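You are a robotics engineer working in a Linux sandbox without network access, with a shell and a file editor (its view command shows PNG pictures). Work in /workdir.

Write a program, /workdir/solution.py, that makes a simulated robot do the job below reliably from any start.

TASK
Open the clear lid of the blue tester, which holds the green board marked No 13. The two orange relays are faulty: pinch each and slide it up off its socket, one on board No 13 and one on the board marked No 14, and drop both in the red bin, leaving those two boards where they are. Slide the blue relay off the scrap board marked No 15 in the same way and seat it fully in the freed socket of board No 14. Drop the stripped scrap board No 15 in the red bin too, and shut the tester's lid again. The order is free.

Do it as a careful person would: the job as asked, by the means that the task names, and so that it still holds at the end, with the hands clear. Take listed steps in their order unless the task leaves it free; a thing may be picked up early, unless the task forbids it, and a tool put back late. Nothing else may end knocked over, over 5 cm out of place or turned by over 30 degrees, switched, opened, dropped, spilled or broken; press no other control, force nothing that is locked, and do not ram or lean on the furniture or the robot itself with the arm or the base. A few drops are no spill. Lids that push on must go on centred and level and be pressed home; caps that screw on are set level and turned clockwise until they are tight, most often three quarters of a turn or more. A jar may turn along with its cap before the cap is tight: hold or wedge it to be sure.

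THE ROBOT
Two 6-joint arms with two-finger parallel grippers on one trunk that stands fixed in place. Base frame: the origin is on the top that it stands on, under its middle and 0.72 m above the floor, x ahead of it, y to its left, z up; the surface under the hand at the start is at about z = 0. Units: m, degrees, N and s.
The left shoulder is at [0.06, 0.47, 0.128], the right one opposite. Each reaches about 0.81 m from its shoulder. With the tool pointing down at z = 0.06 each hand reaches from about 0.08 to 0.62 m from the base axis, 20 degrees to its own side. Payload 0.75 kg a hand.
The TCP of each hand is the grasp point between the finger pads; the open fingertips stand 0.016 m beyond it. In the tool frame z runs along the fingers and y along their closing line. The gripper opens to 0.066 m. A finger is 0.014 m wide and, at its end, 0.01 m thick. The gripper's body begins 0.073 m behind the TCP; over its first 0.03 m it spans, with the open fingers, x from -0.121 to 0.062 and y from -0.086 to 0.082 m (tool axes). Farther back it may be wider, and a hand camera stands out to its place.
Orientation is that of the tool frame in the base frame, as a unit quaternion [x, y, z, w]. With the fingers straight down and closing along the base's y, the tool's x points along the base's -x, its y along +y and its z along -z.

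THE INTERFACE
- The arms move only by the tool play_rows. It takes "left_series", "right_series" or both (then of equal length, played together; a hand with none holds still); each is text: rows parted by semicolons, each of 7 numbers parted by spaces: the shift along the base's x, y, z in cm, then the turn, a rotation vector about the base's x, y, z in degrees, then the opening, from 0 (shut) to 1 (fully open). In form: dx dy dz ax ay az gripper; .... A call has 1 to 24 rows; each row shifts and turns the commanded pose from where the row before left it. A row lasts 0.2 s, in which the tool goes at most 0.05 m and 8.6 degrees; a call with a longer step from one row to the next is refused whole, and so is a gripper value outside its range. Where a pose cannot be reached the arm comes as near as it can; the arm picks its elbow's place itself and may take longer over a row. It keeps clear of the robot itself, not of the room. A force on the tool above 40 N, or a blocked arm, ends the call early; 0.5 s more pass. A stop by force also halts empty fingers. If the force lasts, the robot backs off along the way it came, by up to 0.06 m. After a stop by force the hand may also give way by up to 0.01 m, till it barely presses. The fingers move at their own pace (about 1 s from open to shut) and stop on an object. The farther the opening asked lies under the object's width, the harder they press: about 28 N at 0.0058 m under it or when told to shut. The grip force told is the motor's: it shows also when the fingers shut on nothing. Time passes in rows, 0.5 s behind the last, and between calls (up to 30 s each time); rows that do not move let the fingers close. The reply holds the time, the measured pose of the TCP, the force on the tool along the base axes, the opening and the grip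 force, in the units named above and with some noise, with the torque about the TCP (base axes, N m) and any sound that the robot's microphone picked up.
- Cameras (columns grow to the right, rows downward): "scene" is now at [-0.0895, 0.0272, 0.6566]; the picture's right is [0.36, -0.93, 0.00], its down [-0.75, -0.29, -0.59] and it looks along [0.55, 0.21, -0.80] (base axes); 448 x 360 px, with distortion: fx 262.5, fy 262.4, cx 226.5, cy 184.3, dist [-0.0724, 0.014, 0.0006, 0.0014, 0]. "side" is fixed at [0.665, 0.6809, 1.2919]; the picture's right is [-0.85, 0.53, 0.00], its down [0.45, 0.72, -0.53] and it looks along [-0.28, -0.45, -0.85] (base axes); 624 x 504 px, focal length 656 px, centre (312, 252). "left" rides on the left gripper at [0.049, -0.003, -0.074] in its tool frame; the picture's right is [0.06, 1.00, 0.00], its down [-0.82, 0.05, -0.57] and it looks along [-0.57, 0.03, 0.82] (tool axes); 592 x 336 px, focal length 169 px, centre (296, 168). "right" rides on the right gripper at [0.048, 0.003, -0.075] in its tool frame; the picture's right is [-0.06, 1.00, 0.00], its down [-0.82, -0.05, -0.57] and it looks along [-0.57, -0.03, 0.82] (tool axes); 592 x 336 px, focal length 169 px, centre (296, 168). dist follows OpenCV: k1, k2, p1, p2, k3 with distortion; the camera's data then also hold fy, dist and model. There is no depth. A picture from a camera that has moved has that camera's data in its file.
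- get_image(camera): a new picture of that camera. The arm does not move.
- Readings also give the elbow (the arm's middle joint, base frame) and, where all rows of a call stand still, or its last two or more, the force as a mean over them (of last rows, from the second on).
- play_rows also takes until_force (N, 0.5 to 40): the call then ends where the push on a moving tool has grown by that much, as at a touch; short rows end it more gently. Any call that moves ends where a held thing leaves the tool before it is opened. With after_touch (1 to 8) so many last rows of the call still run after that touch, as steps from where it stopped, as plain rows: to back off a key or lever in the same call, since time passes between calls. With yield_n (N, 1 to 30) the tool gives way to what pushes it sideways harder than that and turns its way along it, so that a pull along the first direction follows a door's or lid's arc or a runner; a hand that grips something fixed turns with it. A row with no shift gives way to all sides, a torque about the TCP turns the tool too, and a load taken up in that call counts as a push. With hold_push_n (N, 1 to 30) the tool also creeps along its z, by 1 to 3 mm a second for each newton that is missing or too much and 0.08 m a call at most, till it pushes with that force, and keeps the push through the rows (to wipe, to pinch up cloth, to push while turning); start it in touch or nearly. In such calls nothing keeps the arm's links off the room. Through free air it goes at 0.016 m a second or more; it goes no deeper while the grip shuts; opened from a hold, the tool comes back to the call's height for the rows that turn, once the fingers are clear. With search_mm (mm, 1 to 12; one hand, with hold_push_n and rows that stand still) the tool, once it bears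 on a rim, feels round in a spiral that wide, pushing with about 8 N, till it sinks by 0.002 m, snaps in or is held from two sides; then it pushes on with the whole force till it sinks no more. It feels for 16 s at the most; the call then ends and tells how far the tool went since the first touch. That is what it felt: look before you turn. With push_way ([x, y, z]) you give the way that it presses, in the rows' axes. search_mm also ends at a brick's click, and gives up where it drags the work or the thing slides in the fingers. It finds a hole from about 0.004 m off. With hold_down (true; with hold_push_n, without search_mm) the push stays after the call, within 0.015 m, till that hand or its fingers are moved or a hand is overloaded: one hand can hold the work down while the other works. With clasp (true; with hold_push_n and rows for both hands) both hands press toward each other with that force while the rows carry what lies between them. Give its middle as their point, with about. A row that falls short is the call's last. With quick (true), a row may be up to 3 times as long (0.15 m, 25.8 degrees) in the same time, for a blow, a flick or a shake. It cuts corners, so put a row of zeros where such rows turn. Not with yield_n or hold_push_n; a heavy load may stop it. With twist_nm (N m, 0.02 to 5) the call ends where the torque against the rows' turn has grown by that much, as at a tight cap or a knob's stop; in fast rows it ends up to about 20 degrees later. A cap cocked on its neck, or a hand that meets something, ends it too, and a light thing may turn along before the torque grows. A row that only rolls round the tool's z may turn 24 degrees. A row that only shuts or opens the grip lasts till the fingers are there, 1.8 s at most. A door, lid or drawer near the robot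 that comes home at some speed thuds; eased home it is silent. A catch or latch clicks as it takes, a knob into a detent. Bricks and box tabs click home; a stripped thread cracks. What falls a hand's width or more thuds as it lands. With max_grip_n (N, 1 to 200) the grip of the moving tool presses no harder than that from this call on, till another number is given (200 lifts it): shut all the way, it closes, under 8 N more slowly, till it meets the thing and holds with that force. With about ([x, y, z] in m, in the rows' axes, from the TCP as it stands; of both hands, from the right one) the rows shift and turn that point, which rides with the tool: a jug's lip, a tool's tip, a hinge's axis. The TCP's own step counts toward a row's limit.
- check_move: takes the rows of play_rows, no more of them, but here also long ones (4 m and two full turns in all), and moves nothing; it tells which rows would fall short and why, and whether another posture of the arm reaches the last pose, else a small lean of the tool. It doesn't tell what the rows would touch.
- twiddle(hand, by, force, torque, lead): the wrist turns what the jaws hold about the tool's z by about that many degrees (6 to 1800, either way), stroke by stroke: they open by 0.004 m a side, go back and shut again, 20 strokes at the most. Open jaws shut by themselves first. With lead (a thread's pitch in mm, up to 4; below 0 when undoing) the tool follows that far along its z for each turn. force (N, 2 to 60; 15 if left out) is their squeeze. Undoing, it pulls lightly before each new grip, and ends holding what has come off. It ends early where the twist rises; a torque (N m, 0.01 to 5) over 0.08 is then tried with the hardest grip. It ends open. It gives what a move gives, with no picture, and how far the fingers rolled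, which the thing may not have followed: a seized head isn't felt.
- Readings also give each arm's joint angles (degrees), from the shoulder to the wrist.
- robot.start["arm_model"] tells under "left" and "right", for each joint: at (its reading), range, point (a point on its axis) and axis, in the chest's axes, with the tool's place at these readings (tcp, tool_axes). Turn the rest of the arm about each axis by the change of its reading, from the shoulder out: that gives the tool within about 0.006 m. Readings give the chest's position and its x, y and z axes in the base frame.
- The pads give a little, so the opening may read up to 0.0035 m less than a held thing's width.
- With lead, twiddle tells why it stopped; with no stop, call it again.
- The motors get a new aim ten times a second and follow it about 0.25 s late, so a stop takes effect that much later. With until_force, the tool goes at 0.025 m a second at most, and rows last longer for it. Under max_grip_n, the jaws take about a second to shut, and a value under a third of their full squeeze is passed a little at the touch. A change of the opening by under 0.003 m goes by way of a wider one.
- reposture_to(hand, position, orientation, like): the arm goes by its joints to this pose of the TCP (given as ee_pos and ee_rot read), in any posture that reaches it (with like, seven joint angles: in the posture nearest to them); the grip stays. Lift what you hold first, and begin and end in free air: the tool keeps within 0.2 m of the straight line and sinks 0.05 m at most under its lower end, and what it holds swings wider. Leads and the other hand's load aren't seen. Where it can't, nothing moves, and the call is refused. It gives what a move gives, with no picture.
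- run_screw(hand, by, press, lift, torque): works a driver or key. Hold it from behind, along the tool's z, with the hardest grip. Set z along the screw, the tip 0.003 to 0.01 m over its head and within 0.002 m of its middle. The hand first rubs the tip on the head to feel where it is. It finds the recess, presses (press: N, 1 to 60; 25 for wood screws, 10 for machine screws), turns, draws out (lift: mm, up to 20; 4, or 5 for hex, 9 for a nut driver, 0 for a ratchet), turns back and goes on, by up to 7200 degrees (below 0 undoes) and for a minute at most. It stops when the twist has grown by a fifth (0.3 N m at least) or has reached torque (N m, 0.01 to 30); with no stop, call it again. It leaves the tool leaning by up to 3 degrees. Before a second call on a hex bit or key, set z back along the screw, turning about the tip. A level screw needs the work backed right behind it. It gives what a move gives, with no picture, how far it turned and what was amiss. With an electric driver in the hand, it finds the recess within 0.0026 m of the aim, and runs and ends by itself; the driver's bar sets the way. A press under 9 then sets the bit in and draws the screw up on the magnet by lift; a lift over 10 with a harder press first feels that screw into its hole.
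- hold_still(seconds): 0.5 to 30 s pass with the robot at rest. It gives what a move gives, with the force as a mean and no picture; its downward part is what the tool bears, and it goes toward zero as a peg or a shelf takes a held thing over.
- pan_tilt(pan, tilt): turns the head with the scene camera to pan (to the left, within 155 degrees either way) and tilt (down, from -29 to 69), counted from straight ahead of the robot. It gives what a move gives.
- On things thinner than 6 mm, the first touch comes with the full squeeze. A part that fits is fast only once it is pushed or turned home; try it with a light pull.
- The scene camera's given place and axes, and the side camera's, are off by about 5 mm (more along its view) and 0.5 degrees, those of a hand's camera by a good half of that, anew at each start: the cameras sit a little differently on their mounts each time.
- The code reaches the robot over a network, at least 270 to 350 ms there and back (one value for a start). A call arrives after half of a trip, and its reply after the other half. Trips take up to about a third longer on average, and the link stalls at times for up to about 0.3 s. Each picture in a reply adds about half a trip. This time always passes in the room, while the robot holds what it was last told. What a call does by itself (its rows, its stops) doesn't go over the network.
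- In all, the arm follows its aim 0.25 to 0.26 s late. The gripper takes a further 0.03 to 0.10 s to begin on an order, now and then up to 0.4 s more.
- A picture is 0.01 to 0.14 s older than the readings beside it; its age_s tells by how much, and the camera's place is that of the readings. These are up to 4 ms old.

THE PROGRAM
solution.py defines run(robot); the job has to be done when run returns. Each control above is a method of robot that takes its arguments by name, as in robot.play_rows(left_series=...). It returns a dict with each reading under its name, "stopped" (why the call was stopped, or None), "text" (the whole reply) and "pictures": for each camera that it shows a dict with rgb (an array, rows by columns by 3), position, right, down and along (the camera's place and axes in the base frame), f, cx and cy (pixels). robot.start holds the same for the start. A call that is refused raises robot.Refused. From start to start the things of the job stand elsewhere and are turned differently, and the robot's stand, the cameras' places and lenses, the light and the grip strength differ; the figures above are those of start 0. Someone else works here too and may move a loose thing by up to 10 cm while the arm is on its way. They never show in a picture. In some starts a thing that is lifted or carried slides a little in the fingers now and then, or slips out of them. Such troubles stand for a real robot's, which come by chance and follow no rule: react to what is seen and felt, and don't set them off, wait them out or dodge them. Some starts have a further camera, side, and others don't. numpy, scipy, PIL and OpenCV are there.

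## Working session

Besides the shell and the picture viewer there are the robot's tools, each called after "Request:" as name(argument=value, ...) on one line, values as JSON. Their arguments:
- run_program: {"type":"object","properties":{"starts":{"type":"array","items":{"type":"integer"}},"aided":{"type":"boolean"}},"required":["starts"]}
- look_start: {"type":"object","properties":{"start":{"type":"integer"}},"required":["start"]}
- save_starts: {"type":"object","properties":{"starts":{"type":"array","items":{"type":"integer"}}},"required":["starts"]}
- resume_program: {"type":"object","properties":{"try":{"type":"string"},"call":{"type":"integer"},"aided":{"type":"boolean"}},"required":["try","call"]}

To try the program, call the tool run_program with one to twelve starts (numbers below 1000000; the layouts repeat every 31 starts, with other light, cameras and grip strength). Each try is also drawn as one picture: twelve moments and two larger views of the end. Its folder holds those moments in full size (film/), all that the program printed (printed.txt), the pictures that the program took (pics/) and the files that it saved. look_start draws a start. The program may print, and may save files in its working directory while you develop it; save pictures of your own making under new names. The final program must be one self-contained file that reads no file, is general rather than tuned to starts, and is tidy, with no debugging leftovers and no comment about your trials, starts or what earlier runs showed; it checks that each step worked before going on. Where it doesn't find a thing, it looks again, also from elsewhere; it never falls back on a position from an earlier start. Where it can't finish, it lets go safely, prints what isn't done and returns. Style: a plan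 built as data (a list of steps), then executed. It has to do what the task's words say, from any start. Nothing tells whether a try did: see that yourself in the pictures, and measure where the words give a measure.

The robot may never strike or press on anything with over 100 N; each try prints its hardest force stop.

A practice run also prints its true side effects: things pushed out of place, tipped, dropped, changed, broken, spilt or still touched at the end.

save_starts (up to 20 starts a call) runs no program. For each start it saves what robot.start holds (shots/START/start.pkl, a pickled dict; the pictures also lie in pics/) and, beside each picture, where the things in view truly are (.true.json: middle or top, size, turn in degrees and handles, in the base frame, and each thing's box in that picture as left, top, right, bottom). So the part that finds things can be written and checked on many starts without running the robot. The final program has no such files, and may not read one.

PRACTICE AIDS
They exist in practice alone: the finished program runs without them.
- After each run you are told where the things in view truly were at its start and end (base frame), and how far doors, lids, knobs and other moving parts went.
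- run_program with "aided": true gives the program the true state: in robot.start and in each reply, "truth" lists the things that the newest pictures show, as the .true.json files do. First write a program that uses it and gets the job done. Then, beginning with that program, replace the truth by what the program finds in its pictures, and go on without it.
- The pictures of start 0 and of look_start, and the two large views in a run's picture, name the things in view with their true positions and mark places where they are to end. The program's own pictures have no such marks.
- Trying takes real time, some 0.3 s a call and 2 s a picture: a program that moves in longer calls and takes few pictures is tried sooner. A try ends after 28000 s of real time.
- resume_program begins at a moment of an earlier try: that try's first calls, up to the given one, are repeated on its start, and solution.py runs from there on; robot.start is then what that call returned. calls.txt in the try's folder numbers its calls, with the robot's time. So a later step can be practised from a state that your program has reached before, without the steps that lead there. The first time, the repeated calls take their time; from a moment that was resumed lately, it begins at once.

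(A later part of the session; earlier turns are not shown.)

Request:
run_program(starts=[148,149,150,151,152,153,154])

```text
start 148: the program ran to its end; ended at 387 s after 173 calls; force stops 0; side effects: none; picture: runs/052_start148/film.png
truly, at the start (base frame, m): tester lid middle [0.386, 0.42, 0.089], turned to -0.0 degrees (shut 0.0, open 85.0); relay middle [0.392, 0.472, 0.069], turned -90.0 degrees; reject bin middle [0.371, -0.047, 0.063], turned 89.0 degrees; relay middle [0.222, 0.202, 0.017], turned -90.0 degrees; relay middle [0.382, 0.202, 0.017], turned -90.0 degrees; relay socket of board No 14 top [0.222, 0.202, 0.002], turned -90.0 degrees; circuit board middle [0.38, 0.15, 0.01], turned -90.0 degrees; lid middle [0.43, -0.47, 0.236], turned -90.0 degrees; deionised water bottle middle [0.43, -0.47, 0.122], turned -90.0 degrees; tester power switch middle [0.267, 0.335, 0.071], turned to 0.0 degrees (shut 0.0, open 90.0); tester start button middle [0.267, 0.385, 0.061], slid to -0.0 (shut 0.0, open 0.004); antistatic brush middle [0.27, -0.5, 0.018], turned -90.0 degrees; circuit board middle [0.39, 0.42, 0.062], turned -90.0 degrees; board tester middle [0.355, 0.42, 0.035], turned -90.0 degrees; spare gripper jaw middle [0.26, -0.41, 0.006], turned -90.0 degrees; circuit board middle [0.435, -0.66, 0.064], turned -90.0 degrees
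truly, at the end (base frame, m): tester lid middle [0.386, 0.42, 0.089], turned to -0.0 degrees (shut 0.0, open 85.0); relay middle [0.286, -0.079, 0.02], turned -73.0 degrees; reject bin middle [0.371, -0.045, 0.063], turned 90.0 degrees; relay middle [0.411, -0.05, 0.019], turned -60.0 degrees; relay middle [0.222, 0.201, 0.017], turned -90.0 degrees; relay socket of board No 14 top [0.222, 0.202, 0.002], turned -90.0 degrees; circuit board middle [0.363, -0.031, 0.042], turned -178.0 degrees; lid middle [0.43, -0.47, 0.236], turned -90.0 degrees; tester power switch middle [0.267, 0.335, 0.071], turned to 0.0 degrees (shut 0.0, open 90.0); tester start button middle [0.267, 0.385, 0.061], slid to -0.0 (shut 0.0, open 0.004); deionised water bottle middle [0.43, -0.47, 0.122], turned -90.0 degrees; antistatic brush middle [0.27, -0.5, 0.018], turned -90.0 degrees; circuit board middle [0.39, 0.42, 0.062], turned -90.0 degrees; board tester middle [0.355, 0.42, 0.035], turned -90.0 degrees; spare gripper jaw middle [0.26, -0.41, 0.006], turned -90.0 degrees; circuit board middle [0.22, 0.15, 0.01], turned -90.0 degrees
truly, parts that move: tester lid turns from 0 (shut) to 85 (open) degrees: -0 at the start, -0 to 82.9 on the way, -0 at the end; tester power switch turns from 0 (shut) to 90 (open) degrees: 0 at the start, 0 to 0 on the way, 0 at the end; tester start button slides from 0 (shut) to 4 (open) mm: -0 at the start, -0 to -0 on the way, -0 at the end; loader magazine door turns from 0 (shut) to 90 (open) degrees: 0 at the start, 0 to 0 on the way, 0 at the end
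find the boards and the bin
open the tester's lid
drop the relay of board No 13 in the bin
shut the tester's lid
see that the relay of board No 13 is in the bin
drop the relay of board No 14 in the bin
seat the blue relay on board No 14
drop board No 15 in the bin
see that the blue relay is still seated
take the hand clear
All done.

start 149: the program ran to its end; ended at 381 s after 171 calls; force stops 0; side effects: none; picture: runs/052_start149/film.png
truly, at the start (base frame, m): tester lid middle [0.386, 0.37, 0.089], turned to -0.0 degrees (shut 0.0, open 85.0); relay middle [0.392, 0.422, 0.069], turned -90.0 degrees; reject bin middle [0.265, -0.102, 0.063], turned 97.0 degrees; relay middle [0.222, 0.152, 0.017], turned -90.0 degrees; relay middle [0.382, 0.152, 0.017], turned -90.0 degrees; relay socket of board No 14 top [0.222, 0.152, 0.002], turned -90.0 degrees; circuit board middle [0.38, 0.1, 0.01], turned -90.0 degrees; lid middle [0.43, -0.52, 0.236], turned -90.0 degrees; deionised water bottle middle [0.43, -0.52, 0.122], turned -90.0 degrees; tester power switch middle [0.267, 0.285, 0.071], turned to 0.0 degrees (shut 0.0, open 90.0); tester start button middle [0.267, 0.335, 0.061], slid to -0.0 (shut 0.0, open 0.004); antistatic brush middle [0.27, -0.55, 0.018], turned -90.0 degrees; spare gripper jaw middle [0.26, -0.46, 0.006], turned -90.0 degrees; circuit board middle [0.39, 0.37, 0.062], turned -90.0 degrees; stock bin middle [0.315, -0.295, 0.063], turned -90.0 degrees; relay middle [0.29, -0.321, 0.019], turned -92.0 degrees
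truly, at the end (base frame, m): tester lid middle [0.386, 0.37, 0.089], turned to -0.0 degrees (shut 0.0, open 85.0); relay middle [0.199, -0.136, 0.029], turned 158.0 degrees; reject bin middle [0.265, -0.102, 0.063], turned 97.0 degrees; relay middle [0.283, -0.082, 0.019], turned 2.0 degrees; relay middle [0.223, 0.151, 0.017], turned -90.0 degrees; relay socket of board No 14 top [0.222, 0.152, 0.002], turned -90.0 degrees; circuit board middle [0.306, -0.105, 0.042], turned -172.0 degrees; lid middle [0.43, -0.52, 0.236], turned -90.0 degrees; tester power switch middle [0.267, 0.285, 0.071], turned to 0.0 degrees (shut 0.0, open 90.0); tester start button middle [0.267, 0.335, 0.061], slid to -0.0 (shut 0.0, open 0.004); deionised water bottle middle [0.43, -0.52, 0.122], turned -90.0 degrees; circuit board middle [0.39, 0.372, 0.062], turned -90.0 degrees; board tester middle [0.355, 0.37, 0.035], turned -90.0 degrees; antistatic brush middle [0.27, -0.55, 0.018], turned -90.0 degrees; spare gripper jaw middle [0.26, -0.46, 0.006], turned -90.0 degrees; stock bin middle [0.315, -0.295, 0.063], turned -90.0 degrees
truly, parts that move: tester lid turns from 0 (shut) to 85 (open) degrees: -0 at the start, -0 to 83 on the way, -0 at the end; tester power switch turns from 0 (shut) to 90 (open) degrees: 0 at the start, 0 to 0 on the way, 0 at the end; tester start button slides from 0 (shut) to 4 (open) mm: -0 at the start, -0 to -0 on the way, -0 at the end
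find the boards and the bin
open the tester's lid
drop the relay of board No 13 in the bin
shut the tester's lid
see that the relay of board No 13 is in the bin
drop the relay of board No 14 in the bin
seat the blue relay on board No 14
drop board No 15 in the bin
see that the blue relay is still seated
take the hand clear
All done.

start 150: the program ran to its end; ended at 404 s after 180 calls; force stops 0; side effects: none; picture: runs/052_start150/film.png
truly, at the start (base frame, m): tester lid middle [0.386, 0.37, 0.089], turned to -0.0 degrees (shut 0.0, open 85.0); relay middle [0.392, 0.422, 0.069], turned -90.0 degrees; reject bin middle [0.262, -0.125, 0.063], turned 88.0 degrees; relay middle [0.222, 0.152, 0.017], turned -90.0 degrees; relay middle [0.382, 0.152, 0.017], turned -90.0 degrees; relay socket of board No 14 top [0.222, 0.152, 0.002], turned -90.0 degrees; circuit board middle [0.38, 0.1, 0.01], turned -90.0 degrees; lid middle [0.43, -0.52, 0.236], turned -90.0 degrees; deionised water bottle middle [0.43, -0.52, 0.122], turned -90.0 degrees; circuit board middle [0.39, 0.37, 0.062], turned -90.0 degrees; antistatic brush middle [0.27, -0.55, 0.018], turned -90.0 degrees; tester start button middle [0.267, 0.335, 0.061], slid to -0.0 (shut 0.0, open 0.004); spare gripper jaw middle [0.26, -0.46, 0.006], turned -90.0 degrees; stock bin middle [0.315, -0.295, 0.063], turned -90.0 degrees; tester power switch middle [0.267, 0.285, 0.071], turned to 0.0 degrees (shut 0.0, open 90.0); board tester middle [0.355, 0.37, 0.035], turned -90.0 degrees
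truly, at the end (base frame, m): tester lid middle [0.386, 0.37, 0.089], turned to -0.0 degrees (shut 0.0, open 85.0); relay middle [0.191, -0.156, 0.019], turned 158.0 degrees; reject bin middle [0.262, -0.123, 0.063], turned 89.0 degrees; relay middle [0.278, -0.1, 0.02], turned -124.0 degrees; relay middle [0.221, 0.155, 0.017], turned -90.0 degrees; relay socket of board No 14 top [0.221, 0.155, 0.002], turned -90.0 degrees; circuit board middle [0.252, -0.124, 0.046], turned 177.0 degrees; lid middle [0.43, -0.52, 0.236], turned -90.0 degrees; tester power switch middle [0.267, 0.285, 0.071], turned to 0.0 degrees (shut 0.0, open 90.0); tester start button middle [0.267, 0.335, 0.061], slid to -0.0 (shut 0.0, open 0.004); deionised water bottle middle [0.43, -0.52, 0.122], turned -90.0 degrees; circuit board middle [0.39, 0.368, 0.062], turned -90.0 degrees; board tester middle [0.355, 0.37, 0.035], turned -90.0 degrees; antistatic brush middle [0.27, -0.55, 0.018], turned -90.0 degrees; spare gripper jaw middle [0.26, -0.46, 0.006], turned -90.0 degrees; stock bin middle [0.315, -0.295, 0.063], turned -90.0 degrees
truly, parts that move: tester lid turns from 0 (shut) to 85 (open) degrees: -0 at the start, -0 to 82.2 on the way, -0 at the end; tester start button slides from 0 (shut) to 4 (open) mm: -0 at the start, -0 to -0 on the way, -0 at the end; tester power switch turns from 0 (shut) to 90 (open) degrees: 0 at the start, 0 to 0 on the way, 0 at the end
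find the boards and the bin
open the tester's lid
drop the relay of board No 13 in the bin
shut the tester's lid
see that the relay of board No 13 is in the bin
drop the relay of board No 14 in the bin
seat the blue relay on board No 14
drop board No 15 in the bin
see that the blue relay is still seated
take the hand clear
All done.

start 151: the program ran to its end; ended at 365 s after 164 calls; force stops 0; side effects: none; picture: runs/052_start151/film.png
truly, at the start (base frame, m): tester lid middle [0.386, 0.47, 0.089], turned to -0.0 degrees (shut 0.0, open 85.0); relay middle [0.392, 0.522, 0.069], turned -90.0 degrees; reject bin middle [0.462, -0.004, 0.063], turned 94.0 degrees; relay middle [0.222, 0.252, 0.017], turned -90.0 degrees; relay middle [0.382, 0.252, 0.017], turned -90.0 degrees; relay socket of board No 14 top [0.222, 0.252, 0.002], turned -90.0 degrees; circuit board middle [0.38, 0.2, 0.01], turned -90.0 degrees; lid middle [0.43, -0.42, 0.236], turned -90.0 degrees; deionised water bottle middle [0.43, -0.42, 0.122], turned -90.0 degrees; tester power switch middle [0.267, 0.385, 0.071], turned to 0.0 degrees (shut 0.0, open 90.0); tester start button middle [0.267, 0.435, 0.061], slid to -0.0 (shut 0.0, open 0.004); circuit board middle [0.39, 0.47, 0.062], turned -90.0 degrees; board tester middle [0.355, 0.47, 0.035], turned -90.0 degrees; antistatic brush middle [0.27, -0.45, 0.018], turned -90.0 degrees; circuit board middle [0.435, -0.61, 0.064], turned -90.0 degrees; spare gripper jaw middle [0.26, -0.36, 0.006], turned -90.0 degrees
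truly, at the end (base frame, m): tester lid middle [0.386, 0.47, 0.089], turned to -0.0 degrees (shut 0.0, open 85.0); relay middle [0.412, -0.022, 0.02], turned -97.0 degrees; reject bin middle [0.462, -0.004, 0.063], turned 95.0 degrees; relay middle [0.497, -0.017, 0.02], turned -96.0 degrees; relay middle [0.223, 0.25, 0.017], turned -91.0 degrees; relay socket of board No 14 top [0.223, 0.251, 0.002], turned -90.0 degrees; circuit board middle [0.46, -0.012, 0.046], turned -174.0 degrees; lid middle [0.43, -0.42, 0.236], turned -90.0 degrees; tester power switch middle [0.267, 0.385, 0.071], turned to 0.0 degrees (shut 0.0, open 90.0); deionised water bottle middle [0.43, -0.42, 0.122], turned -90.0 degrees; tester start button middle [0.267, 0.435, 0.061], slid to -0.0 (shut 0.0, open 0.004); antistatic brush middle [0.27, -0.45, 0.018], turned -90.0 degrees; circuit board middle [0.22, 0.199, 0.01], turned -90.0 degrees; circuit board middle [0.435, -0.61, 0.064], turned -90.0 degrees; spare gripper jaw middle [0.26, -0.36, 0.006], turned -90.0 degrees; circuit board middle [0.39, 0.47, 0.062], turned -90.0 degrees
truly, parts that move: tester lid turns from 0 (shut) to 85 (open) degrees: -0 at the start, -0 to 83.1 on the way, -0 at the end; tester power switch turns from 0 (shut) to 90 (open) degrees: 0 at the start, 0 to 0 on the way, 0 at the end; tester start button slides from 0 (shut) to 4 (open) mm: -0 at the start, -0 to -0 on the way, -0 at the end; loader magazine door turns from 0 (shut) to 90 (open) degrees: 0 at the start, 0 to 0 on the way, 0 at the end
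find the boards and the bin
open the tester's lid
drop the relay of board No 13 in the bin
shut the tester's lid
see that the relay of board No 13 is in the bin
drop the relay of board No 14 in the bin
seat the blue relay on board No 14
drop board No 15 in the bin
see that the blue relay is still seated
take the hand clear
All done.

start 152: the program ran to its end; ended at 392 s after 174 calls; force stops 0; side effects: none; picture: runs/052_start152/film.png
truly, at the start (base frame, m): tester lid middle [0.386, 0.42, 0.089], turned to -0.0 degrees (shut 0.0, open 85.0); relay middle [0.392, 0.472, 0.069], turned -90.0 degrees; reject bin middle [0.313, -0.055, 0.063], turned 101.0 degrees; relay middle [0.222, 0.202, 0.017], turned -90.0 degrees; relay middle [0.382, 0.202, 0.017], turned -90.0 degrees; relay socket of board No 14 top [0.222, 0.202, 0.002], turned -90.0 degrees; circuit board middle [0.38, 0.15, 0.01], turned -90.0 degrees; lid middle [0.43, -0.47, 0.236], turned -90.0 degrees; tester power switch middle [0.267, 0.335, 0.071], turned to 0.0 degrees (shut 0.0, open 90.0); deionised water bottle middle [0.43, -0.47, 0.122], turned -90.0 degrees; tester start button middle [0.267, 0.385, 0.061], slid to -0.0 (shut 0.0, open 0.004); circuit board middle [0.39, 0.42, 0.062], turned -90.0 degrees; antistatic brush middle [0.27, -0.5, 0.018], turned -90.0 degrees; board tester middle [0.355, 0.42, 0.035], turned -90.0 degrees; spare gripper jaw middle [0.26, -0.41, 0.006], turned -90.0 degrees; circuit board middle [0.435, -0.66, 0.064], turned -90.0 degrees
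truly, at the end (base frame, m): tester lid middle [0.386, 0.42, 0.089], turned to -0.0 degrees (shut 0.0, open 85.0); relay middle [0.243, -0.104, 0.02], turned 49.0 degrees; reject bin middle [0.313, -0.055, 0.063], turned 101.0 degrees; relay middle [0.331, -0.078, 0.02], turned -115.0 degrees; relay middle [0.222, 0.2, 0.017], turned -91.0 degrees; relay socket of board No 14 top [0.222, 0.201, 0.002], turned -90.0 degrees; circuit board middle [0.304, -0.039, 0.036], turned -169.0 degrees; lid middle [0.43, -0.47, 0.236], turned -90.0 degrees; tester power switch middle [0.267, 0.335, 0.071], turned to 0.0 degrees (shut 0.0, open 90.0); tester start button middle [0.267, 0.385, 0.061], slid to -0.0 (shut 0.0, open 0.004); deionised water bottle middle [0.43, -0.47, 0.122], turned -90.0 degrees; antistatic brush middle [0.27, -0.5, 0.018], turned -90.0 degrees; circuit board middle [0.39, 0.419, 0.062], turned -90.0 degrees; board tester middle [0.355, 0.42, 0.035], turned -90.0 degrees; spare gripper jaw middle [0.26, -0.41, 0.006], turned -90.0 degrees; circuit board middle [0.22, 0.149, 0.01], turned -90.0 degrees
truly, parts that move: tester lid turns from 0 (shut) to 85 (open) degrees: -0 at the start, -0 to 83.1 on the way, -0 at the end; tester power switch turns from 0 (shut) to 90 (open) degrees: 0 at the start, 0 to 0 on the way, 0 at the end; tester start button slides from 0 (shut) to 4 (open) mm: -0 at the start, -0 to -0 on the way, -0 at the end
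find the boards and the bin
open the tester's lid
drop the relay of board No 13 in the bin
shut the tester's lid
see that the relay of board No 13 is in the bin
drop the relay of board No 14 in the bin
seat the blue relay on board No 14
drop board No 15 in the bin
see that the blue relay is still seated
take the hand clear
All done.

start 153: the program ran to its end; ended at 425 s after 195 calls; force stops 0; side effects: none; picture: runs/052_start153/film.png
truly, at the start (base frame, m): tester lid middle [0.386, 0.42, 0.089], turned to -0.0 degrees (shut 0.0, open 85.0); relay middle [0.392, 0.472, 0.069], turned -90.0 degrees; reject bin middle [0.393, -0.038, 0.063], turned 86.0 degrees; relay middle [0.222, 0.202, 0.017], turned -90.0 degrees; relay middle [0.382, 0.202, 0.017], turned -90.0 degrees; relay socket of board No 14 top [0.222, 0.202, 0.002], turned -90.0 degrees; circuit board middle [0.38, 0.15, 0.01], turned -90.0 degrees; lid middle [0.43, -0.47, 0.236], turned -90.0 degrees; deionised water bottle middle [0.43, -0.47, 0.122], turned -90.0 degrees; tester power switch middle [0.267, 0.335, 0.071], turned to 0.0 degrees (shut 0.0, open 90.0); tester start button middle [0.267, 0.385, 0.061], slid to -0.0 (shut 0.0, open 0.004); circuit board middle [0.39, 0.42, 0.062], turned -90.0 degrees; antistatic brush middle [0.27, -0.5, 0.018], turned -90.0 degrees; board tester middle [0.355, 0.42, 0.035], turned -90.0 degrees; spare gripper jaw middle [0.26, -0.41, 0.006], turned -90.0 degrees; circuit board middle [0.435, -0.66, 0.064], turned -90.0 degrees
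truly, at the end (base frame, m): tester lid middle [0.386, 0.42, 0.089], turned to -0.0 degrees (shut 0.0, open 85.0); relay middle [0.321, -0.071, 0.019], turned -143.0 degrees; reject bin middle [0.393, -0.038, 0.063], turned 86.0 degrees; relay middle [0.395, -0.045, 0.019], turned -62.0 degrees; relay middle [0.224, 0.201, 0.017], turned -90.0 degrees; relay socket of board No 14 top [0.223, 0.202, 0.002], turned -90.0 degrees; circuit board middle [0.386, -0.036, 0.044], turned 174.0 degrees; lid middle [0.43, -0.47, 0.236], turned -90.0 degrees; tester power switch middle [0.267, 0.335, 0.071], turned to 0.0 degrees (shut 0.0, open 90.0); tester start button middle [0.267, 0.385, 0.061], slid to -0.0 (shut 0.0, open 0.004); deionised water bottle middle [0.43, -0.47, 0.122], turned -90.0 degrees; antistatic brush middle [0.27, -0.5, 0.018], turned -90.0 degrees; circuit board middle [0.39, 0.42, 0.062], turned -90.0 degrees; board tester middle [0.355, 0.42, 0.035], turned -90.0 degrees; spare gripper jaw middle [0.26, -0.41, 0.006], turned -90.0 degrees; circuit board middle [0.221, 0.15, 0.01], turned -90.0 degrees
truly, parts that move: tester lid turns from 0 (shut) to 85 (open) degrees: -0 at the start, -0 to 83.3 on the way, -0 at the end; tester power switch turns from 0 (shut) to 90 (open) degrees: 0 at the start, 0 to 0 on the way, 0 at the end; tester start button slides from 0 (shut) to 4 (open) mm: -0 at the start, -0 to -0 on the way, -0 at the end; loader magazine door turns from 0 (shut) to 90 (open) degrees: 0 at the start, 0 to 0 on the way, 0 at the end
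find the boards and the bin
open the tester's lid
drop the relay of board No 13 in the bin
shut the tester's lid
see that the relay of board No 13 is in the bin
drop the relay of board No 14 in the bin
seat the blue relay on board No 14
drop board No 15 in the bin
see that the blue relay is still seated
take the hand clear
All done.

start 154: the program ran to its end; ended at 369 s after 170 calls; force stops 0; side effects: none; picture: runs/052_start154/film.png
truly, at the start (base frame, m): tester lid middle [0.386, 0.42, 0.089], turned to -0.0 degrees (shut 0.0, open 85.0); relay middle [0.392, 0.472, 0.069], turned -90.0 degrees; reject bin middle [0.243, -0.051, 0.063], turned -92.0 degrees; relay middle [0.222, 0.202, 0.017], turned -90.0 degrees; relay middle [0.382, 0.202, 0.017], turned -90.0 degrees; relay socket of board No 14 top [0.222, 0.202, 0.002], turned -90.0 degrees; circuit board middle [0.38, 0.15, 0.01], turned -90.0 degrees; lid middle [0.43, -0.47, 0.236], turned -90.0 degrees; deionised water bottle middle [0.43, -0.47, 0.122], turned -90.0 degrees; tester power switch middle [0.267, 0.335, 0.071], turned to 0.0 degrees (shut 0.0, open 90.0); tester start button middle [0.267, 0.385, 0.061], slid to -0.0 (shut 0.0, open 0.004); circuit board middle [0.39, 0.42, 0.062], turned -90.0 degrees; antistatic brush middle [0.27, -0.5, 0.018], turned -90.0 degrees; board tester middle [0.355, 0.42, 0.035], turned -90.0 degrees; spare gripper jaw middle [0.26, -0.41, 0.006], turned -90.0 degrees; circuit board middle [0.435, -0.66, 0.064], turned -90.0 degrees
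truly, at the end (base frame, m): tester lid middle [0.386, 0.42, 0.089], turned to -0.0 degrees (shut 0.0, open 85.0); relay middle [0.163, -0.009, 0.019], turned 110.0 degrees; reject bin middle [0.243, -0.05, 0.063], turned -93.0 degrees; relay middle [0.253, -0.05, 0.019], turned -93.0 degrees; relay middle [0.223, 0.201, 0.017], turned -90.0 degrees; relay socket of board No 14 top [0.222, 0.202, 0.002], turned -90.0 degrees; circuit board middle [0.242, -0.04, 0.044], turned 177.0 degrees; lid middle [0.43, -0.47, 0.236], turned -90.0 degrees; tester power switch middle [0.267, 0.335, 0.071], turned to 0.0 degrees (shut 0.0, open 90.0); tester start button middle [0.267, 0.385, 0.061], slid to -0.0 (shut 0.0, open 0.004); deionised water bottle middle [0.43, -0.47, 0.122], turned -90.0 degrees; antistatic brush middle [0.27, -0.5, 0.018], turned -90.0 degrees; circuit board middle [0.39, 0.421, 0.062], turned -90.0 degrees; board tester middle [0.355, 0.42, 0.035], turned -90.0 degrees; spare gripper jaw middle [0.26, -0.41, 0.006], turned -90.0 degrees; circuit board middle [0.22, 0.15, 0.01], turned -90.0 degrees
truly, parts that move: tester lid turns from 0 (shut) to 85 (open) degrees: -0 at the start, -0 to 82.4 on the way, -0 at the end; tester power switch turns from 0 (shut) to 90 (open) degrees: 0 at the start, 0 to 0 on the way, 0 at the end; tester start button slides from 0 (shut) to 4 (open) mm: -0 at the start, -0 to -0 on the way, -0 at the end
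find the boards and the bin
open the tester's lid
drop the relay of board No 13 in the bin
shut the tester's lid
see that the relay of board No 13 is in the bin
drop the relay of board No 14 in the bin
seat the blue relay on board No 14
drop board No 15 in the bin
see that the blue relay is still seated
take the hand clear
All done.
```

Request:
run_program(starts=[155,156,157,158,159,160])

```text
start 155: the program ran to its end; ended at 391 s after 179 calls; force stops 0; side effects: none; picture: runs/053_start155/film.png
truly, at the start (base frame, m): tester lid middle [0.386, 0.42, 0.089], turned to -0.0 degrees (shut 0.0, open 85.0); relay middle [0.392, 0.472, 0.069], turned -90.0 degrees; reject bin middle [0.317, -0.035, 0.063], turned 85.0 degrees; relay middle [0.222, 0.202, 0.017], turned -90.0 degrees; relay middle [0.382, 0.202, 0.017], turned -90.0 degrees; relay socket of board No 14 top [0.222, 0.202, 0.002], turned -90.0 degrees; circuit board middle [0.38, 0.15, 0.01], turned -90.0 degrees; lid middle [0.43, -0.47, 0.236], turned -90.0 degrees; tester power switch middle [0.267, 0.335, 0.071], turned to 0.0 degrees (shut 0.0, open 90.0); deionised water bottle middle [0.43, -0.47, 0.122], turned -90.0 degrees; tester start button middle [0.267, 0.385, 0.061], slid to -0.0 (shut 0.0, open 0.004); antistatic brush middle [0.27, -0.5, 0.018], turned -90.0 degrees; circuit board middle [0.39, 0.42, 0.062], turned -90.0 degrees; board tester middle [0.355, 0.42, 0.035], turned -90.0 degrees; spare gripper jaw middle [0.26, -0.41, 0.006], turned -90.0 degrees; circuit board middle [0.435, -0.66, 0.064], turned -90.0 degrees
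truly, at the end (base frame, m): tester lid middle [0.386, 0.42, 0.089], turned to -0.0 degrees (shut 0.0, open 85.0); relay middle [0.29, -0.041, 0.019], turned -117.0 degrees; reject bin middle [0.316, -0.035, 0.063], turned 85.0 degrees; relay middle [0.385, -0.009, 0.019], turned -60.0 degrees; relay middle [0.223, 0.199, 0.017], turned -90.0 degrees; relay socket of board No 14 top [0.222, 0.199, 0.002], turned -90.0 degrees; circuit board middle [0.29, -0.023, 0.044], turned 174.0 degrees; lid middle [0.43, -0.47, 0.236], turned -90.0 degrees; tester power switch middle [0.267, 0.335, 0.071], turned to 0.0 degrees (shut 0.0, open 90.0); tester start button middle [0.267, 0.385, 0.061], slid to -0.0 (shut 0.0, open 0.004); deionised water bottle middle [0.43, -0.47, 0.122], turned -90.0 degrees; antistatic brush middle [0.27, -0.5, 0.018], turned -90.0 degrees; circuit board middle [0.39, 0.419, 0.062], turned -90.0 degrees; board tester middle [0.355, 0.42, 0.035], turned -90.0 degrees; spare gripper jaw middle [0.26, -0.41, 0.006], turned -90.0 degrees; circuit board middle [0.22, 0.147, 0.01], turned -90.0 degrees
truly, parts that move: tester lid turns from 0 (shut) to 85 (open) degrees: -0 at the start, -0 to 83 on the way, -0 at the end; tester power switch turns from 0 (shut) to 90 (open) degrees: 0 at the start, 0 to 0 on the way, 0 at the end; tester start button slides from 0 (shut) to 4 (open) mm: -0 at the start, -0 to -0 on the way, -0 at the end
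find the boards and the bin
open the tester's lid
drop the relay of board No 13 in the bin
shut the tester's lid
see that the relay of board No 13 is in the bin
drop the relay of board No 14 in the bin
seat the blue relay on board No 14
drop board No 15 in the bin
see that the blue relay is still seated
take the hand clear
All done.

start 156: the program ran to its end; ended at 374 s after 167 calls; force stops 0; side effects: none; picture: runs/053_start156/film.png
truly, at the start (base frame, m): tester lid middle [0.386, 0.37, 0.089], turned to -0.0 degrees (shut 0.0, open 85.0); relay middle [0.392, 0.422, 0.069], turned -90.0 degrees; reject bin middle [0.335, -0.09, 0.063], turned 100.0 degrees; relay middle [0.222, 0.152, 0.017], turned -90.0 degrees; relay middle [0.382, 0.152, 0.017], turned -90.0 degrees; relay socket of board No 14 top [0.222, 0.152, 0.002], turned -90.0 degrees; circuit board middle [0.38, 0.1, 0.01], turned -90.0 degrees; lid middle [0.43, -0.52, 0.236], turned -90.0 degrees; tester power switch middle [0.267, 0.285, 0.071], turned to 0.0 degrees (shut 0.0, open 90.0); deionised water bottle middle [0.43, -0.52, 0.122], turned -90.0 degrees; tester start button middle [0.267, 0.335, 0.061], slid to -0.0 (shut 0.0, open 0.004); circuit board middle [0.39, 0.37, 0.062], turned -90.0 degrees; board tester middle [0.355, 0.37, 0.035], turned -90.0 degrees; antistatic brush middle [0.27, -0.55, 0.018], turned -90.0 degrees; spare gripper jaw middle [0.26, -0.46, 0.006], turned -90.0 degrees; stock bin middle [0.315, -0.295, 0.063], turned -90.0 degrees
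truly, at the end (base frame, m): tester lid middle [0.386, 0.37, 0.089], turned to -0.0 degrees (shut 0.0, open 85.0); relay middle [0.276, -0.083, 0.019], turned -112.0 degrees; reject bin middle [0.333, -0.088, 0.063], turned 100.0 degrees; relay middle [0.404, -0.093, 0.019], turned -17.0 degrees; relay middle [0.222, 0.153, 0.017], turned -90.0 degrees; relay socket of board No 14 top [0.222, 0.152, 0.002], turned -90.0 degrees; circuit board middle [0.33, -0.092, 0.044], turned -170.0 degrees; lid middle [0.43, -0.52, 0.236], turned -90.0 degrees; tester power switch middle [0.267, 0.285, 0.071], turned to 0.0 degrees (shut 0.0, open 90.0); tester start button middle [0.267, 0.335, 0.061], slid to -0.0 (shut 0.0, open 0.004); deionised water bottle middle [0.43, -0.52, 0.122], turned -90.0 degrees; circuit board middle [0.39, 0.37, 0.062], turned -90.0 degrees; board tester middle [0.355, 0.37, 0.035], turned -90.0 degrees; antistatic brush middle [0.27, -0.55, 0.018], turned -90.0 degrees; spare gripper jaw middle [0.26, -0.46, 0.006], turned -90.0 degrees; stock bin middle [0.315, -0.295, 0.063], turned -90.0 degrees
truly, parts that move: tester lid turns from 0 (shut) to 85 (open) degrees: -0 at the start, -0 to 83.4 on the way, -0 at the end; tester power switch turns from 0 (shut) to 90 (open) degrees: 0 at the start, 0 to 0 on the way, 0 at the end; tester start button slides from 0 (shut) to 4 (open) mm: -0 at the start, -0 to -0 on the way, -0 at the end
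find the boards and the bin
open the tester's lid
drop the relay of board No 13 in the bin
shut the tester's lid
see that the relay of board No 13 is in the bin
drop the relay of board No 14 in the bin
seat the blue relay on board No 14
drop board No 15 in the bin
see that the blue relay is still seated
take the hand clear
All done.

start 157: the program ran to its end; ended at 414 s after 190 calls; force stops 0; side effects: none; picture: runs/053_start157/film.png
truly, at the start (base frame, m): tester lid middle [0.386, 0.37, 0.089], turned to -0.0 degrees (shut 0.0, open 85.0); relay middle [0.392, 0.422, 0.069], turned -90.0 degrees; reject bin middle [0.406, -0.095, 0.063], turned 85.0 degrees; relay middle [0.222, 0.152, 0.017], turned -90.0 degrees; relay middle [0.382, 0.152, 0.017], turned -90.0 degrees; relay socket of board No 14 top [0.222, 0.152, 0.002], turned -90.0 degrees; circuit board middle [0.38, 0.1, 0.01], turned -90.0 degrees; lid middle [0.43, -0.52, 0.236], turned -90.0 degrees; tester power switch middle [0.267, 0.285, 0.071], turned to 0.0 degrees (shut 0.0, open 90.0); deionised water bottle middle [0.43, -0.52, 0.122], turned -90.0 degrees; tester start button middle [0.267, 0.335, 0.061], slid to -0.0 (shut 0.0, open 0.004); circuit board middle [0.39, 0.37, 0.062], turned -90.0 degrees; board tester middle [0.355, 0.37, 0.035], turned -90.0 degrees; antistatic brush middle [0.27, -0.55, 0.018], turned -90.0 degrees; spare gripper jaw middle [0.26, -0.46, 0.006], turned -90.0 degrees; stock bin middle [0.315, -0.295, 0.063], turned -90.0 degrees
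truly, at the end (base frame, m): tester lid middle [0.386, 0.37, 0.089], turned to -0.0 degrees (shut 0.0, open 85.0); relay middle [0.345, -0.102, 0.02], turned -167.0 degrees; reject bin middle [0.408, -0.094, 0.063], turned 86.0 degrees; relay middle [0.49, -0.139, 0.019], turned -10.0 degrees; relay middle [0.222, 0.155, 0.017], turned -89.0 degrees; relay socket of board No 14 top [0.221, 0.155, 0.002], turned -90.0 degrees; circuit board middle [0.408, -0.1, 0.045], turned 173.0 degrees; lid middle [0.43, -0.52, 0.236], turned -90.0 degrees; tester power switch middle [0.267, 0.285, 0.071], turned to 0.0 degrees (shut 0.0, open 90.0); tester start button middle [0.267, 0.335, 0.061], slid to -0.0 (shut 0.0, open 0.004); deionised water bottle middle [0.43, -0.52, 0.122], turned -90.0 degrees; circuit board middle [0.39, 0.37, 0.062], turned -90.0 degrees; board tester middle [0.355, 0.37, 0.035], turned -90.0 degrees; antistatic brush middle [0.27, -0.55, 0.018], turned -90.0 degrees; spare gripper jaw middle [0.26, -0.46, 0.006], turned -90.0 degrees; stock bin middle [0.315, -0.295, 0.063], turned -90.0 degrees
truly, parts that move: tester lid turns from 0 (shut) to 85 (open) degrees: -0 at the start, -0 to 84.3 on the way, -0 at the end; tester power switch turns from 0 (shut) to 90 (open) degrees: 0 at the start, 0 to 0 on the way, 0 at the end; tester start button slides from 0 (shut) to 4 (open) mm: -0 at the start, -0 to -0 on the way, -0 at the end; loader magazine door turns from 0 (shut) to 90 (open) degrees: 0 at the start, 0 to 0 on the way, 0 at the end
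find the boards and the bin
open the tester's lid
drop the relay of board No 13 in the bin
shut the tester's lid
see that the relay of board No 13 is in the bin
drop the relay of board No 14 in the bin
seat the blue relay on board No 14
drop board No 15 in the bin
see that the blue relay is still seated
take the hand clear
All done.

start 158: the program ran to its end; ended at 378 s after 173 calls; force stops 0; side effects: none; picture: runs/053_start158/film.png
truly, at the start (base frame, m): tester lid middle [0.386, 0.47, 0.089], turned to -0.0 degrees (shut 0.0, open 85.0); relay middle [0.392, 0.522, 0.069], turned -90.0 degrees; reject bin middle [0.369, 0.017, 0.063], turned -92.0 degrees; relay middle [0.222, 0.252, 0.017], turned -90.0 degrees; relay middle [0.382, 0.252, 0.017], turned -90.0 degrees; relay socket of board No 14 top [0.222, 0.252, 0.002], turned -90.0 degrees; circuit board middle [0.38, 0.2, 0.01], turned -90.0 degrees; lid middle [0.43, -0.42, 0.236], turned -90.0 degrees; tester power switch middle [0.267, 0.385, 0.071], turned to 0.0 degrees (shut 0.0, open 90.0); deionised water bottle middle [0.43, -0.42, 0.122], turned -90.0 degrees; tester start button middle [0.267, 0.435, 0.061], slid to -0.0 (shut 0.0, open 0.004); circuit board middle [0.39, 0.47, 0.062], turned -90.0 degrees; board tester middle [0.355, 0.47, 0.035], turned -90.0 degrees; antistatic brush middle [0.27, -0.45, 0.018], turned -90.0 degrees; circuit board middle [0.435, -0.61, 0.064], turned -90.0 degrees; spare gripper jaw middle [0.26, -0.36, 0.006], turned -90.0 degrees
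truly, at the end (base frame, m): tester lid middle [0.386, 0.47, 0.089], turned to -0.0 degrees (shut 0.0, open 85.0); relay middle [0.307, 0.01, 0.019], turned -99.0 degrees; reject bin middle [0.368, 0.017, 0.063], turned -92.0 degrees; relay middle [0.396, 0.009, 0.019], turned -92.0 degrees; relay middle [0.224, 0.249, 0.017], turned -90.0 degrees; relay socket of board No 14 top [0.223, 0.25, 0.002], turned -90.0 degrees; circuit board middle [0.357, 0.038, 0.04], turned 178.0 degrees; lid middle [0.43, -0.42, 0.236], turned -90.0 degrees; tester power switch middle [0.267, 0.385, 0.071], turned to 0.0 degrees (shut 0.0, open 90.0); deionised water bottle middle [0.43, -0.42, 0.122], turned -90.0 degrees; tester start button middle [0.267, 0.435, 0.061], slid to -0.0 (shut 0.0, open 0.004); antistatic brush middle [0.27, -0.45, 0.018], turned -90.0 degrees; circuit board middle [0.221, 0.198, 0.01], turned -90.0 degrees; circuit board middle [0.435, -0.61, 0.064], turned -90.0 degrees; spare gripper jaw middle [0.26, -0.36, 0.006], turned -90.0 degrees; circuit board middle [0.389, 0.47, 0.062], turned -90.0 degrees
truly, parts that move: tester lid turns from 0 (shut) to 85 (open) degrees: -0 at the start, -0 to 83.5 on the way, -0 at the end; tester power switch turns from 0 (shut) to 90 (open) degrees: 0 at the start, 0 to 0 on the way, 0 at the end; tester start button slides from 0 (shut) to 4 (open) mm: -0 at the start, -0 to -0 on the way, -0 at the end; loader magazine door turns from 0 (shut) to 90 (open) degrees: 0 at the start, 0 to 0 on the way, 0 at the end
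find the boards and the bin
open the tester's lid
drop the relay of board No 13 in the bin
shut the tester's lid
see that the relay of board No 13 is in the bin
drop the relay of board No 14 in the bin
seat the blue relay on board No 14
drop board No 15 in the bin
see that the blue relay is still seated
take the hand clear
All done.

start 159: the program ran to its end; ended at 369 s after 166 calls; force stops 0; side effects: none; picture: runs/053_start159/film.png
truly, at the start (base frame, m): tester lid middle [0.386, 0.47, 0.089], turned to -0.0 degrees (shut 0.0, open 85.0); relay middle [0.392, 0.522, 0.069], turned -90.0 degrees; reject bin middle [0.416, -0.004, 0.063], turned -88.0 degrees; relay middle [0.222, 0.252, 0.017], turned -90.0 degrees; relay middle [0.382, 0.252, 0.017], turned -90.0 degrees; relay socket of board No 14 top [0.222, 0.252, 0.002], turned -90.0 degrees; circuit board middle [0.38, 0.2, 0.01], turned -90.0 degrees; lid middle [0.43, -0.42, 0.236], turned -90.0 degrees; deionised water bottle middle [0.43, -0.42, 0.122], turned -90.0 degrees; tester power switch middle [0.267, 0.385, 0.071], turned to 0.0 degrees (shut 0.0, open 90.0); antistatic brush middle [0.27, -0.45, 0.018], turned -90.0 degrees; tester start button middle [0.267, 0.435, 0.061], slid to -0.0 (shut 0.0, open 0.004); circuit board middle [0.435, -0.61, 0.064], turned -90.0 degrees; spare gripper jaw middle [0.26, -0.36, 0.006], turned -90.0 degrees; circuit board middle [0.475, -0.61, 0.064], turned -90.0 degrees; circuit board middle [0.39, 0.47, 0.062], turned -90.0 degrees
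truly, at the end (base frame, m): tester lid middle [0.386, 0.47, 0.089], turned to -0.0 degrees (shut 0.0, open 85.0); relay middle [0.35, -0.046, 0.019], turned 94.0 degrees; reject bin middle [0.416, -0.005, 0.063], turned -88.0 degrees; relay middle [0.437, 0.019, 0.02], turned -150.0 degrees; relay middle [0.222, 0.25, 0.017], turned -90.0 degrees; relay socket of board No 14 top [0.222, 0.251, 0.002], turned -90.0 degrees; circuit board middle [0.409, -0.008, 0.046], turned -173.0 degrees; lid middle [0.43, -0.42, 0.236], turned -90.0 degrees; tester power switch middle [0.267, 0.385, 0.071], turned to 0.0 degrees (shut 0.0, open 90.0); deionised water bottle middle [0.43, -0.42, 0.122], turned -90.0 degrees; tester start button middle [0.267, 0.435, 0.061], slid to -0.0 (shut 0.0, open 0.004); antistatic brush middle [0.27, -0.45, 0.018], turned -90.0 degrees; circuit board middle [0.22, 0.199, 0.01], turned -90.0 degrees; circuit board middle [0.435, -0.61, 0.064], turned -90.0 degrees; spare gripper jaw middle [0.26, -0.36, 0.006], turned -90.0 degrees; circuit board middle [0.39, 0.47, 0.062], turned -90.0 degrees
truly, parts that move: tester lid turns from 0 (shut) to 85 (open) degrees: -0 at the start, -0 to 82.8 on the way, -0 at the end; tester power switch turns from 0 (shut) to 90 (open) degrees: 0 at the start, 0 to 0 on the way, 0 at the end; tester start button slides from 0 (shut) to 4 (open) mm: -0 at the start, -0 to -0 on the way, -0 at the end; loader magazine door turns from 0 (shut) to 90 (open) degrees: 0 at the start, 0 to 0 on the way, 0 at the end
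find the boards and the bin
open the tester's lid
drop the relay of board No 13 in the bin
shut the tester's lid
see that the relay of board No 13 is in the bin
drop the relay of board No 14 in the bin
seat the blue relay on board No 14
drop board No 15 in the bin
see that the blue relay is still seated
take the hand clear
All done.

start 160: the program ran to its end; ended at 375 s after 169 calls; force stops 0; side effects: none; picture: runs/053_start160/film.png
truly, at the start (base frame, m): tester lid middle [0.386, 0.42, 0.089], turned to -0.0 degrees (shut 0.0, open 85.0); relay middle [0.392, 0.472, 0.069], turned -90.0 degrees; reject bin middle [0.249, -0.049, 0.063], turned -74.0 degrees; relay middle [0.222, 0.202, 0.017], turned -90.0 degrees; relay middle [0.382, 0.202, 0.017], turned -90.0 degrees; relay socket of board No 14 top [0.222, 0.202, 0.002], turned -90.0 degrees; circuit board middle [0.38, 0.15, 0.01], turned -90.0 degrees; lid middle [0.43, -0.47, 0.236], turned -90.0 degrees; deionised water bottle middle [0.43, -0.47, 0.122], turned -90.0 degrees; tester start button middle [0.267, 0.385, 0.061], slid to -0.0 (shut 0.0, open 0.004); tester power switch middle [0.267, 0.335, 0.071], turned to 0.0 degrees (shut 0.0, open 90.0); circuit board middle [0.39, 0.42, 0.062], turned -90.0 degrees; board tester middle [0.355, 0.42, 0.035], turned -90.0 degrees; antistatic brush middle [0.27, -0.5, 0.018], turned -90.0 degrees; spare gripper jaw middle [0.26, -0.41, 0.006], turned -90.0 degrees; circuit board middle [0.435, -0.66, 0.064], turned -90.0 degrees
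truly, at the end (base frame, m): tester lid middle [0.386, 0.42, 0.089], turned to -0.0 degrees (shut 0.0, open 85.0); relay middle [0.19, -0.088, 0.02], turned -8.0 degrees; reject bin middle [0.249, -0.05, 0.063], turned -74.0 degrees; relay middle [0.261, -0.049, 0.019], turned -73.0 degrees; relay middle [0.222, 0.2, 0.017], turned -90.0 degrees; relay socket of board No 14 top [0.222, 0.2, 0.002], turned -90.0 degrees; circuit board middle [0.235, -0.032, 0.041], turned -164.0 degrees; lid middle [0.43, -0.47, 0.236], turned -90.0 degrees; tester power switch middle [0.267, 0.335, 0.071], turned to 0.0 degrees (shut 0.0, open 90.0); tester start button middle [0.267, 0.385, 0.061], slid to -0.0 (shut 0.0, open 0.004); deionised water bottle middle [0.43, -0.47, 0.122], turned -90.0 degrees; antistatic brush middle [0.27, -0.5, 0.018], turned -90.0 degrees; circuit board middle [0.39, 0.42, 0.062], turned -90.0 degrees; board tester middle [0.355, 0.42, 0.035], turned -90.0 degrees; spare gripper jaw middle [0.26, -0.41, 0.006], turned -90.0 degrees; circuit board middle [0.22, 0.148, 0.01], turned -90.0 degrees
truly, parts that move: tester lid turns from 0 (shut) to 85 (open) degrees: -0 at the start, -0 to 84.3 on the way, -0 at the end; tester start button slides from 0 (shut) to 4 (open) mm: -0 at the start, -0 to -0 on the way, -0 at the end; tester power switch turns from 0 (shut) to 90 (open) degrees: 0 at the start, 0 to 0 on the way, 0 at the end
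find the boards and the bin
open the tester's lid
drop the relay of board No 13 in the bin
shut the tester's lid
see that the relay of board No 13 is in the bin
drop the relay of board No 14 in the bin
seat the blue relay on board No 14
drop board No 15 in the bin
see that the blue relay is still seated
take the hand clear
All done.
```

```bash
cd /workdir && md5sum solution.py tools/final_v7.py && grep -c "All done" runs/0{49,50,51,52,53}_*/printed.txt | awk -F: '{s+=$2} END {print s, "of", NR}' && grep -H setback runs/0{49,50,51,52,53}_*/printed.txt | cut -c1-130; grep -n "#" solution.py | cut -c1-130
```

```text
920f681d53fad208abdae596a800d885  solution.py
920f681d53fad208abdae596a800d885  tools/final_v7.py
31 of 31
runs/049_start135/printed.txt:  setback: stopped in row 16 (left hand): the held thing left the tool; the commanded pose is now th
runs/051_start145/printed.txt:  setback: stopped in row 13 (left hand): the held thing left the tool; the commanded pose is now th
runs/051_start145/printed.txt:  setback: stopped in row 14 (left hand): the held thing left the tool; the commanded pose is now th
15:# Shapes. A board's frame lies under its middle, with y along it toward the relay's socket.
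49:# The tester, in the frame of the board that it holds.
55:# The gripper, in the tool's frame.
60:# Boxes (lowest corner, highest corner) round things, for keeping clear of them.
74:# How far a gripped thing is lifted straight up, and how far it may slide down in the fingers.
76:# Where, off the socket's middle as seen, the relay is dipped in turn.
81:# The part of the bench within the left arm's reach, a place clear of it, and places from which to search it.
85:# Spots on which a thing may be put down, and the room that it needs there to be gripped again.
91:# ---------------------------------------------------------------- geometry
173:# ---------------------------------------------------------------- vision
501:# ---------------------------------------------------------------- the arm
532:        # By how much each joint's command must lead it when it turns forward (row 0) or back (row 1).
534:        # What the readings lack of the true pose, as last seen.
698:# ---------------------------------------------------------------- what is known of the bench
759:        # The carried thing's pose in the tool's frame, and its box.
1021:# ---------------------------------------------------------------- the steps
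1032:    # ---- handling
1150:    # ---- relays
1216:    # ---- steps
1412:# What is to be done, the step that does it, and whether all later steps depend on it.
```

View /workdir/runs/051_start145/film.png

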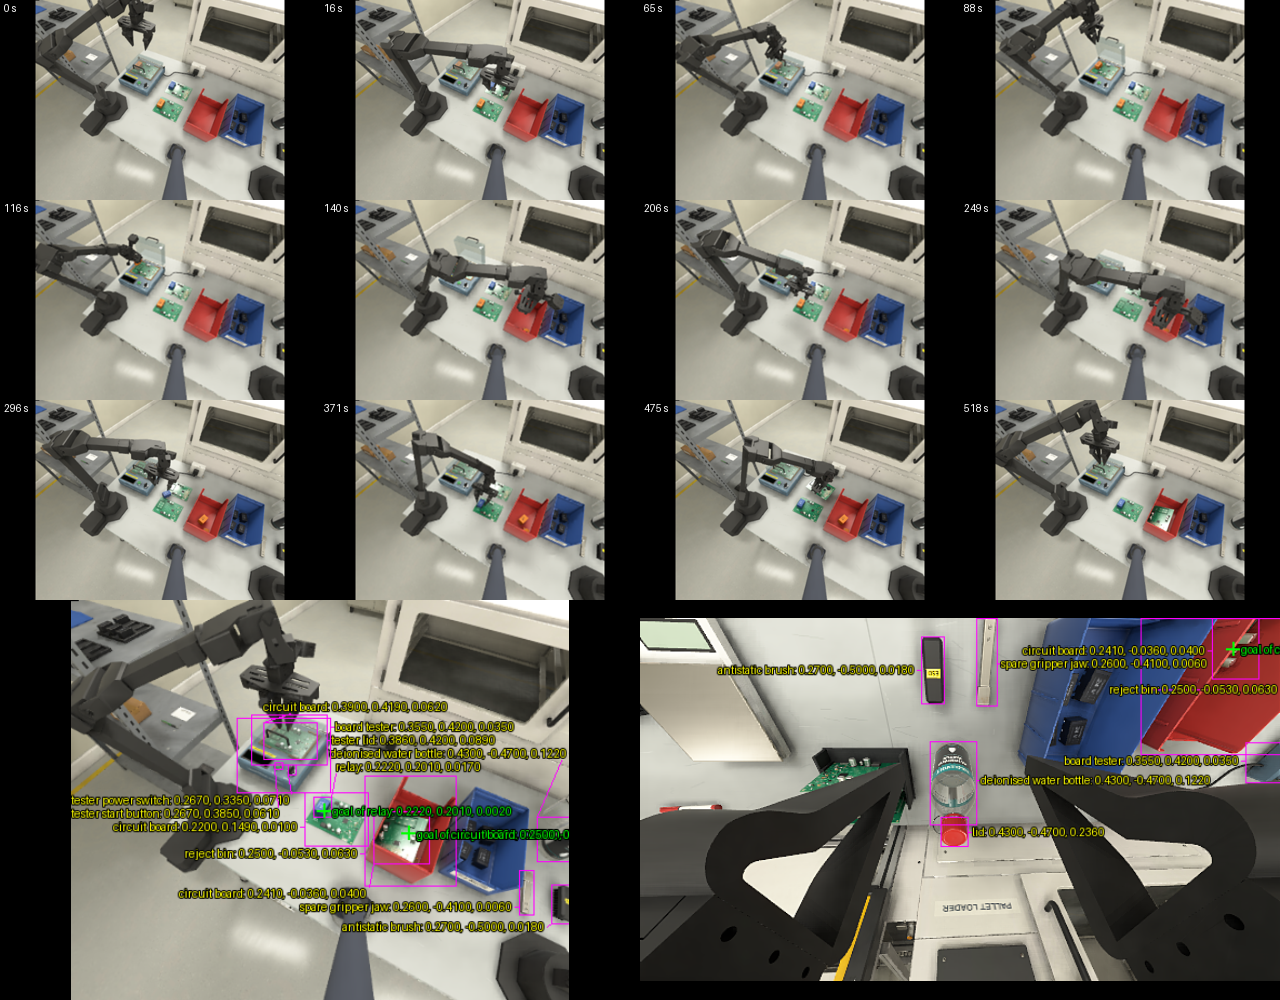

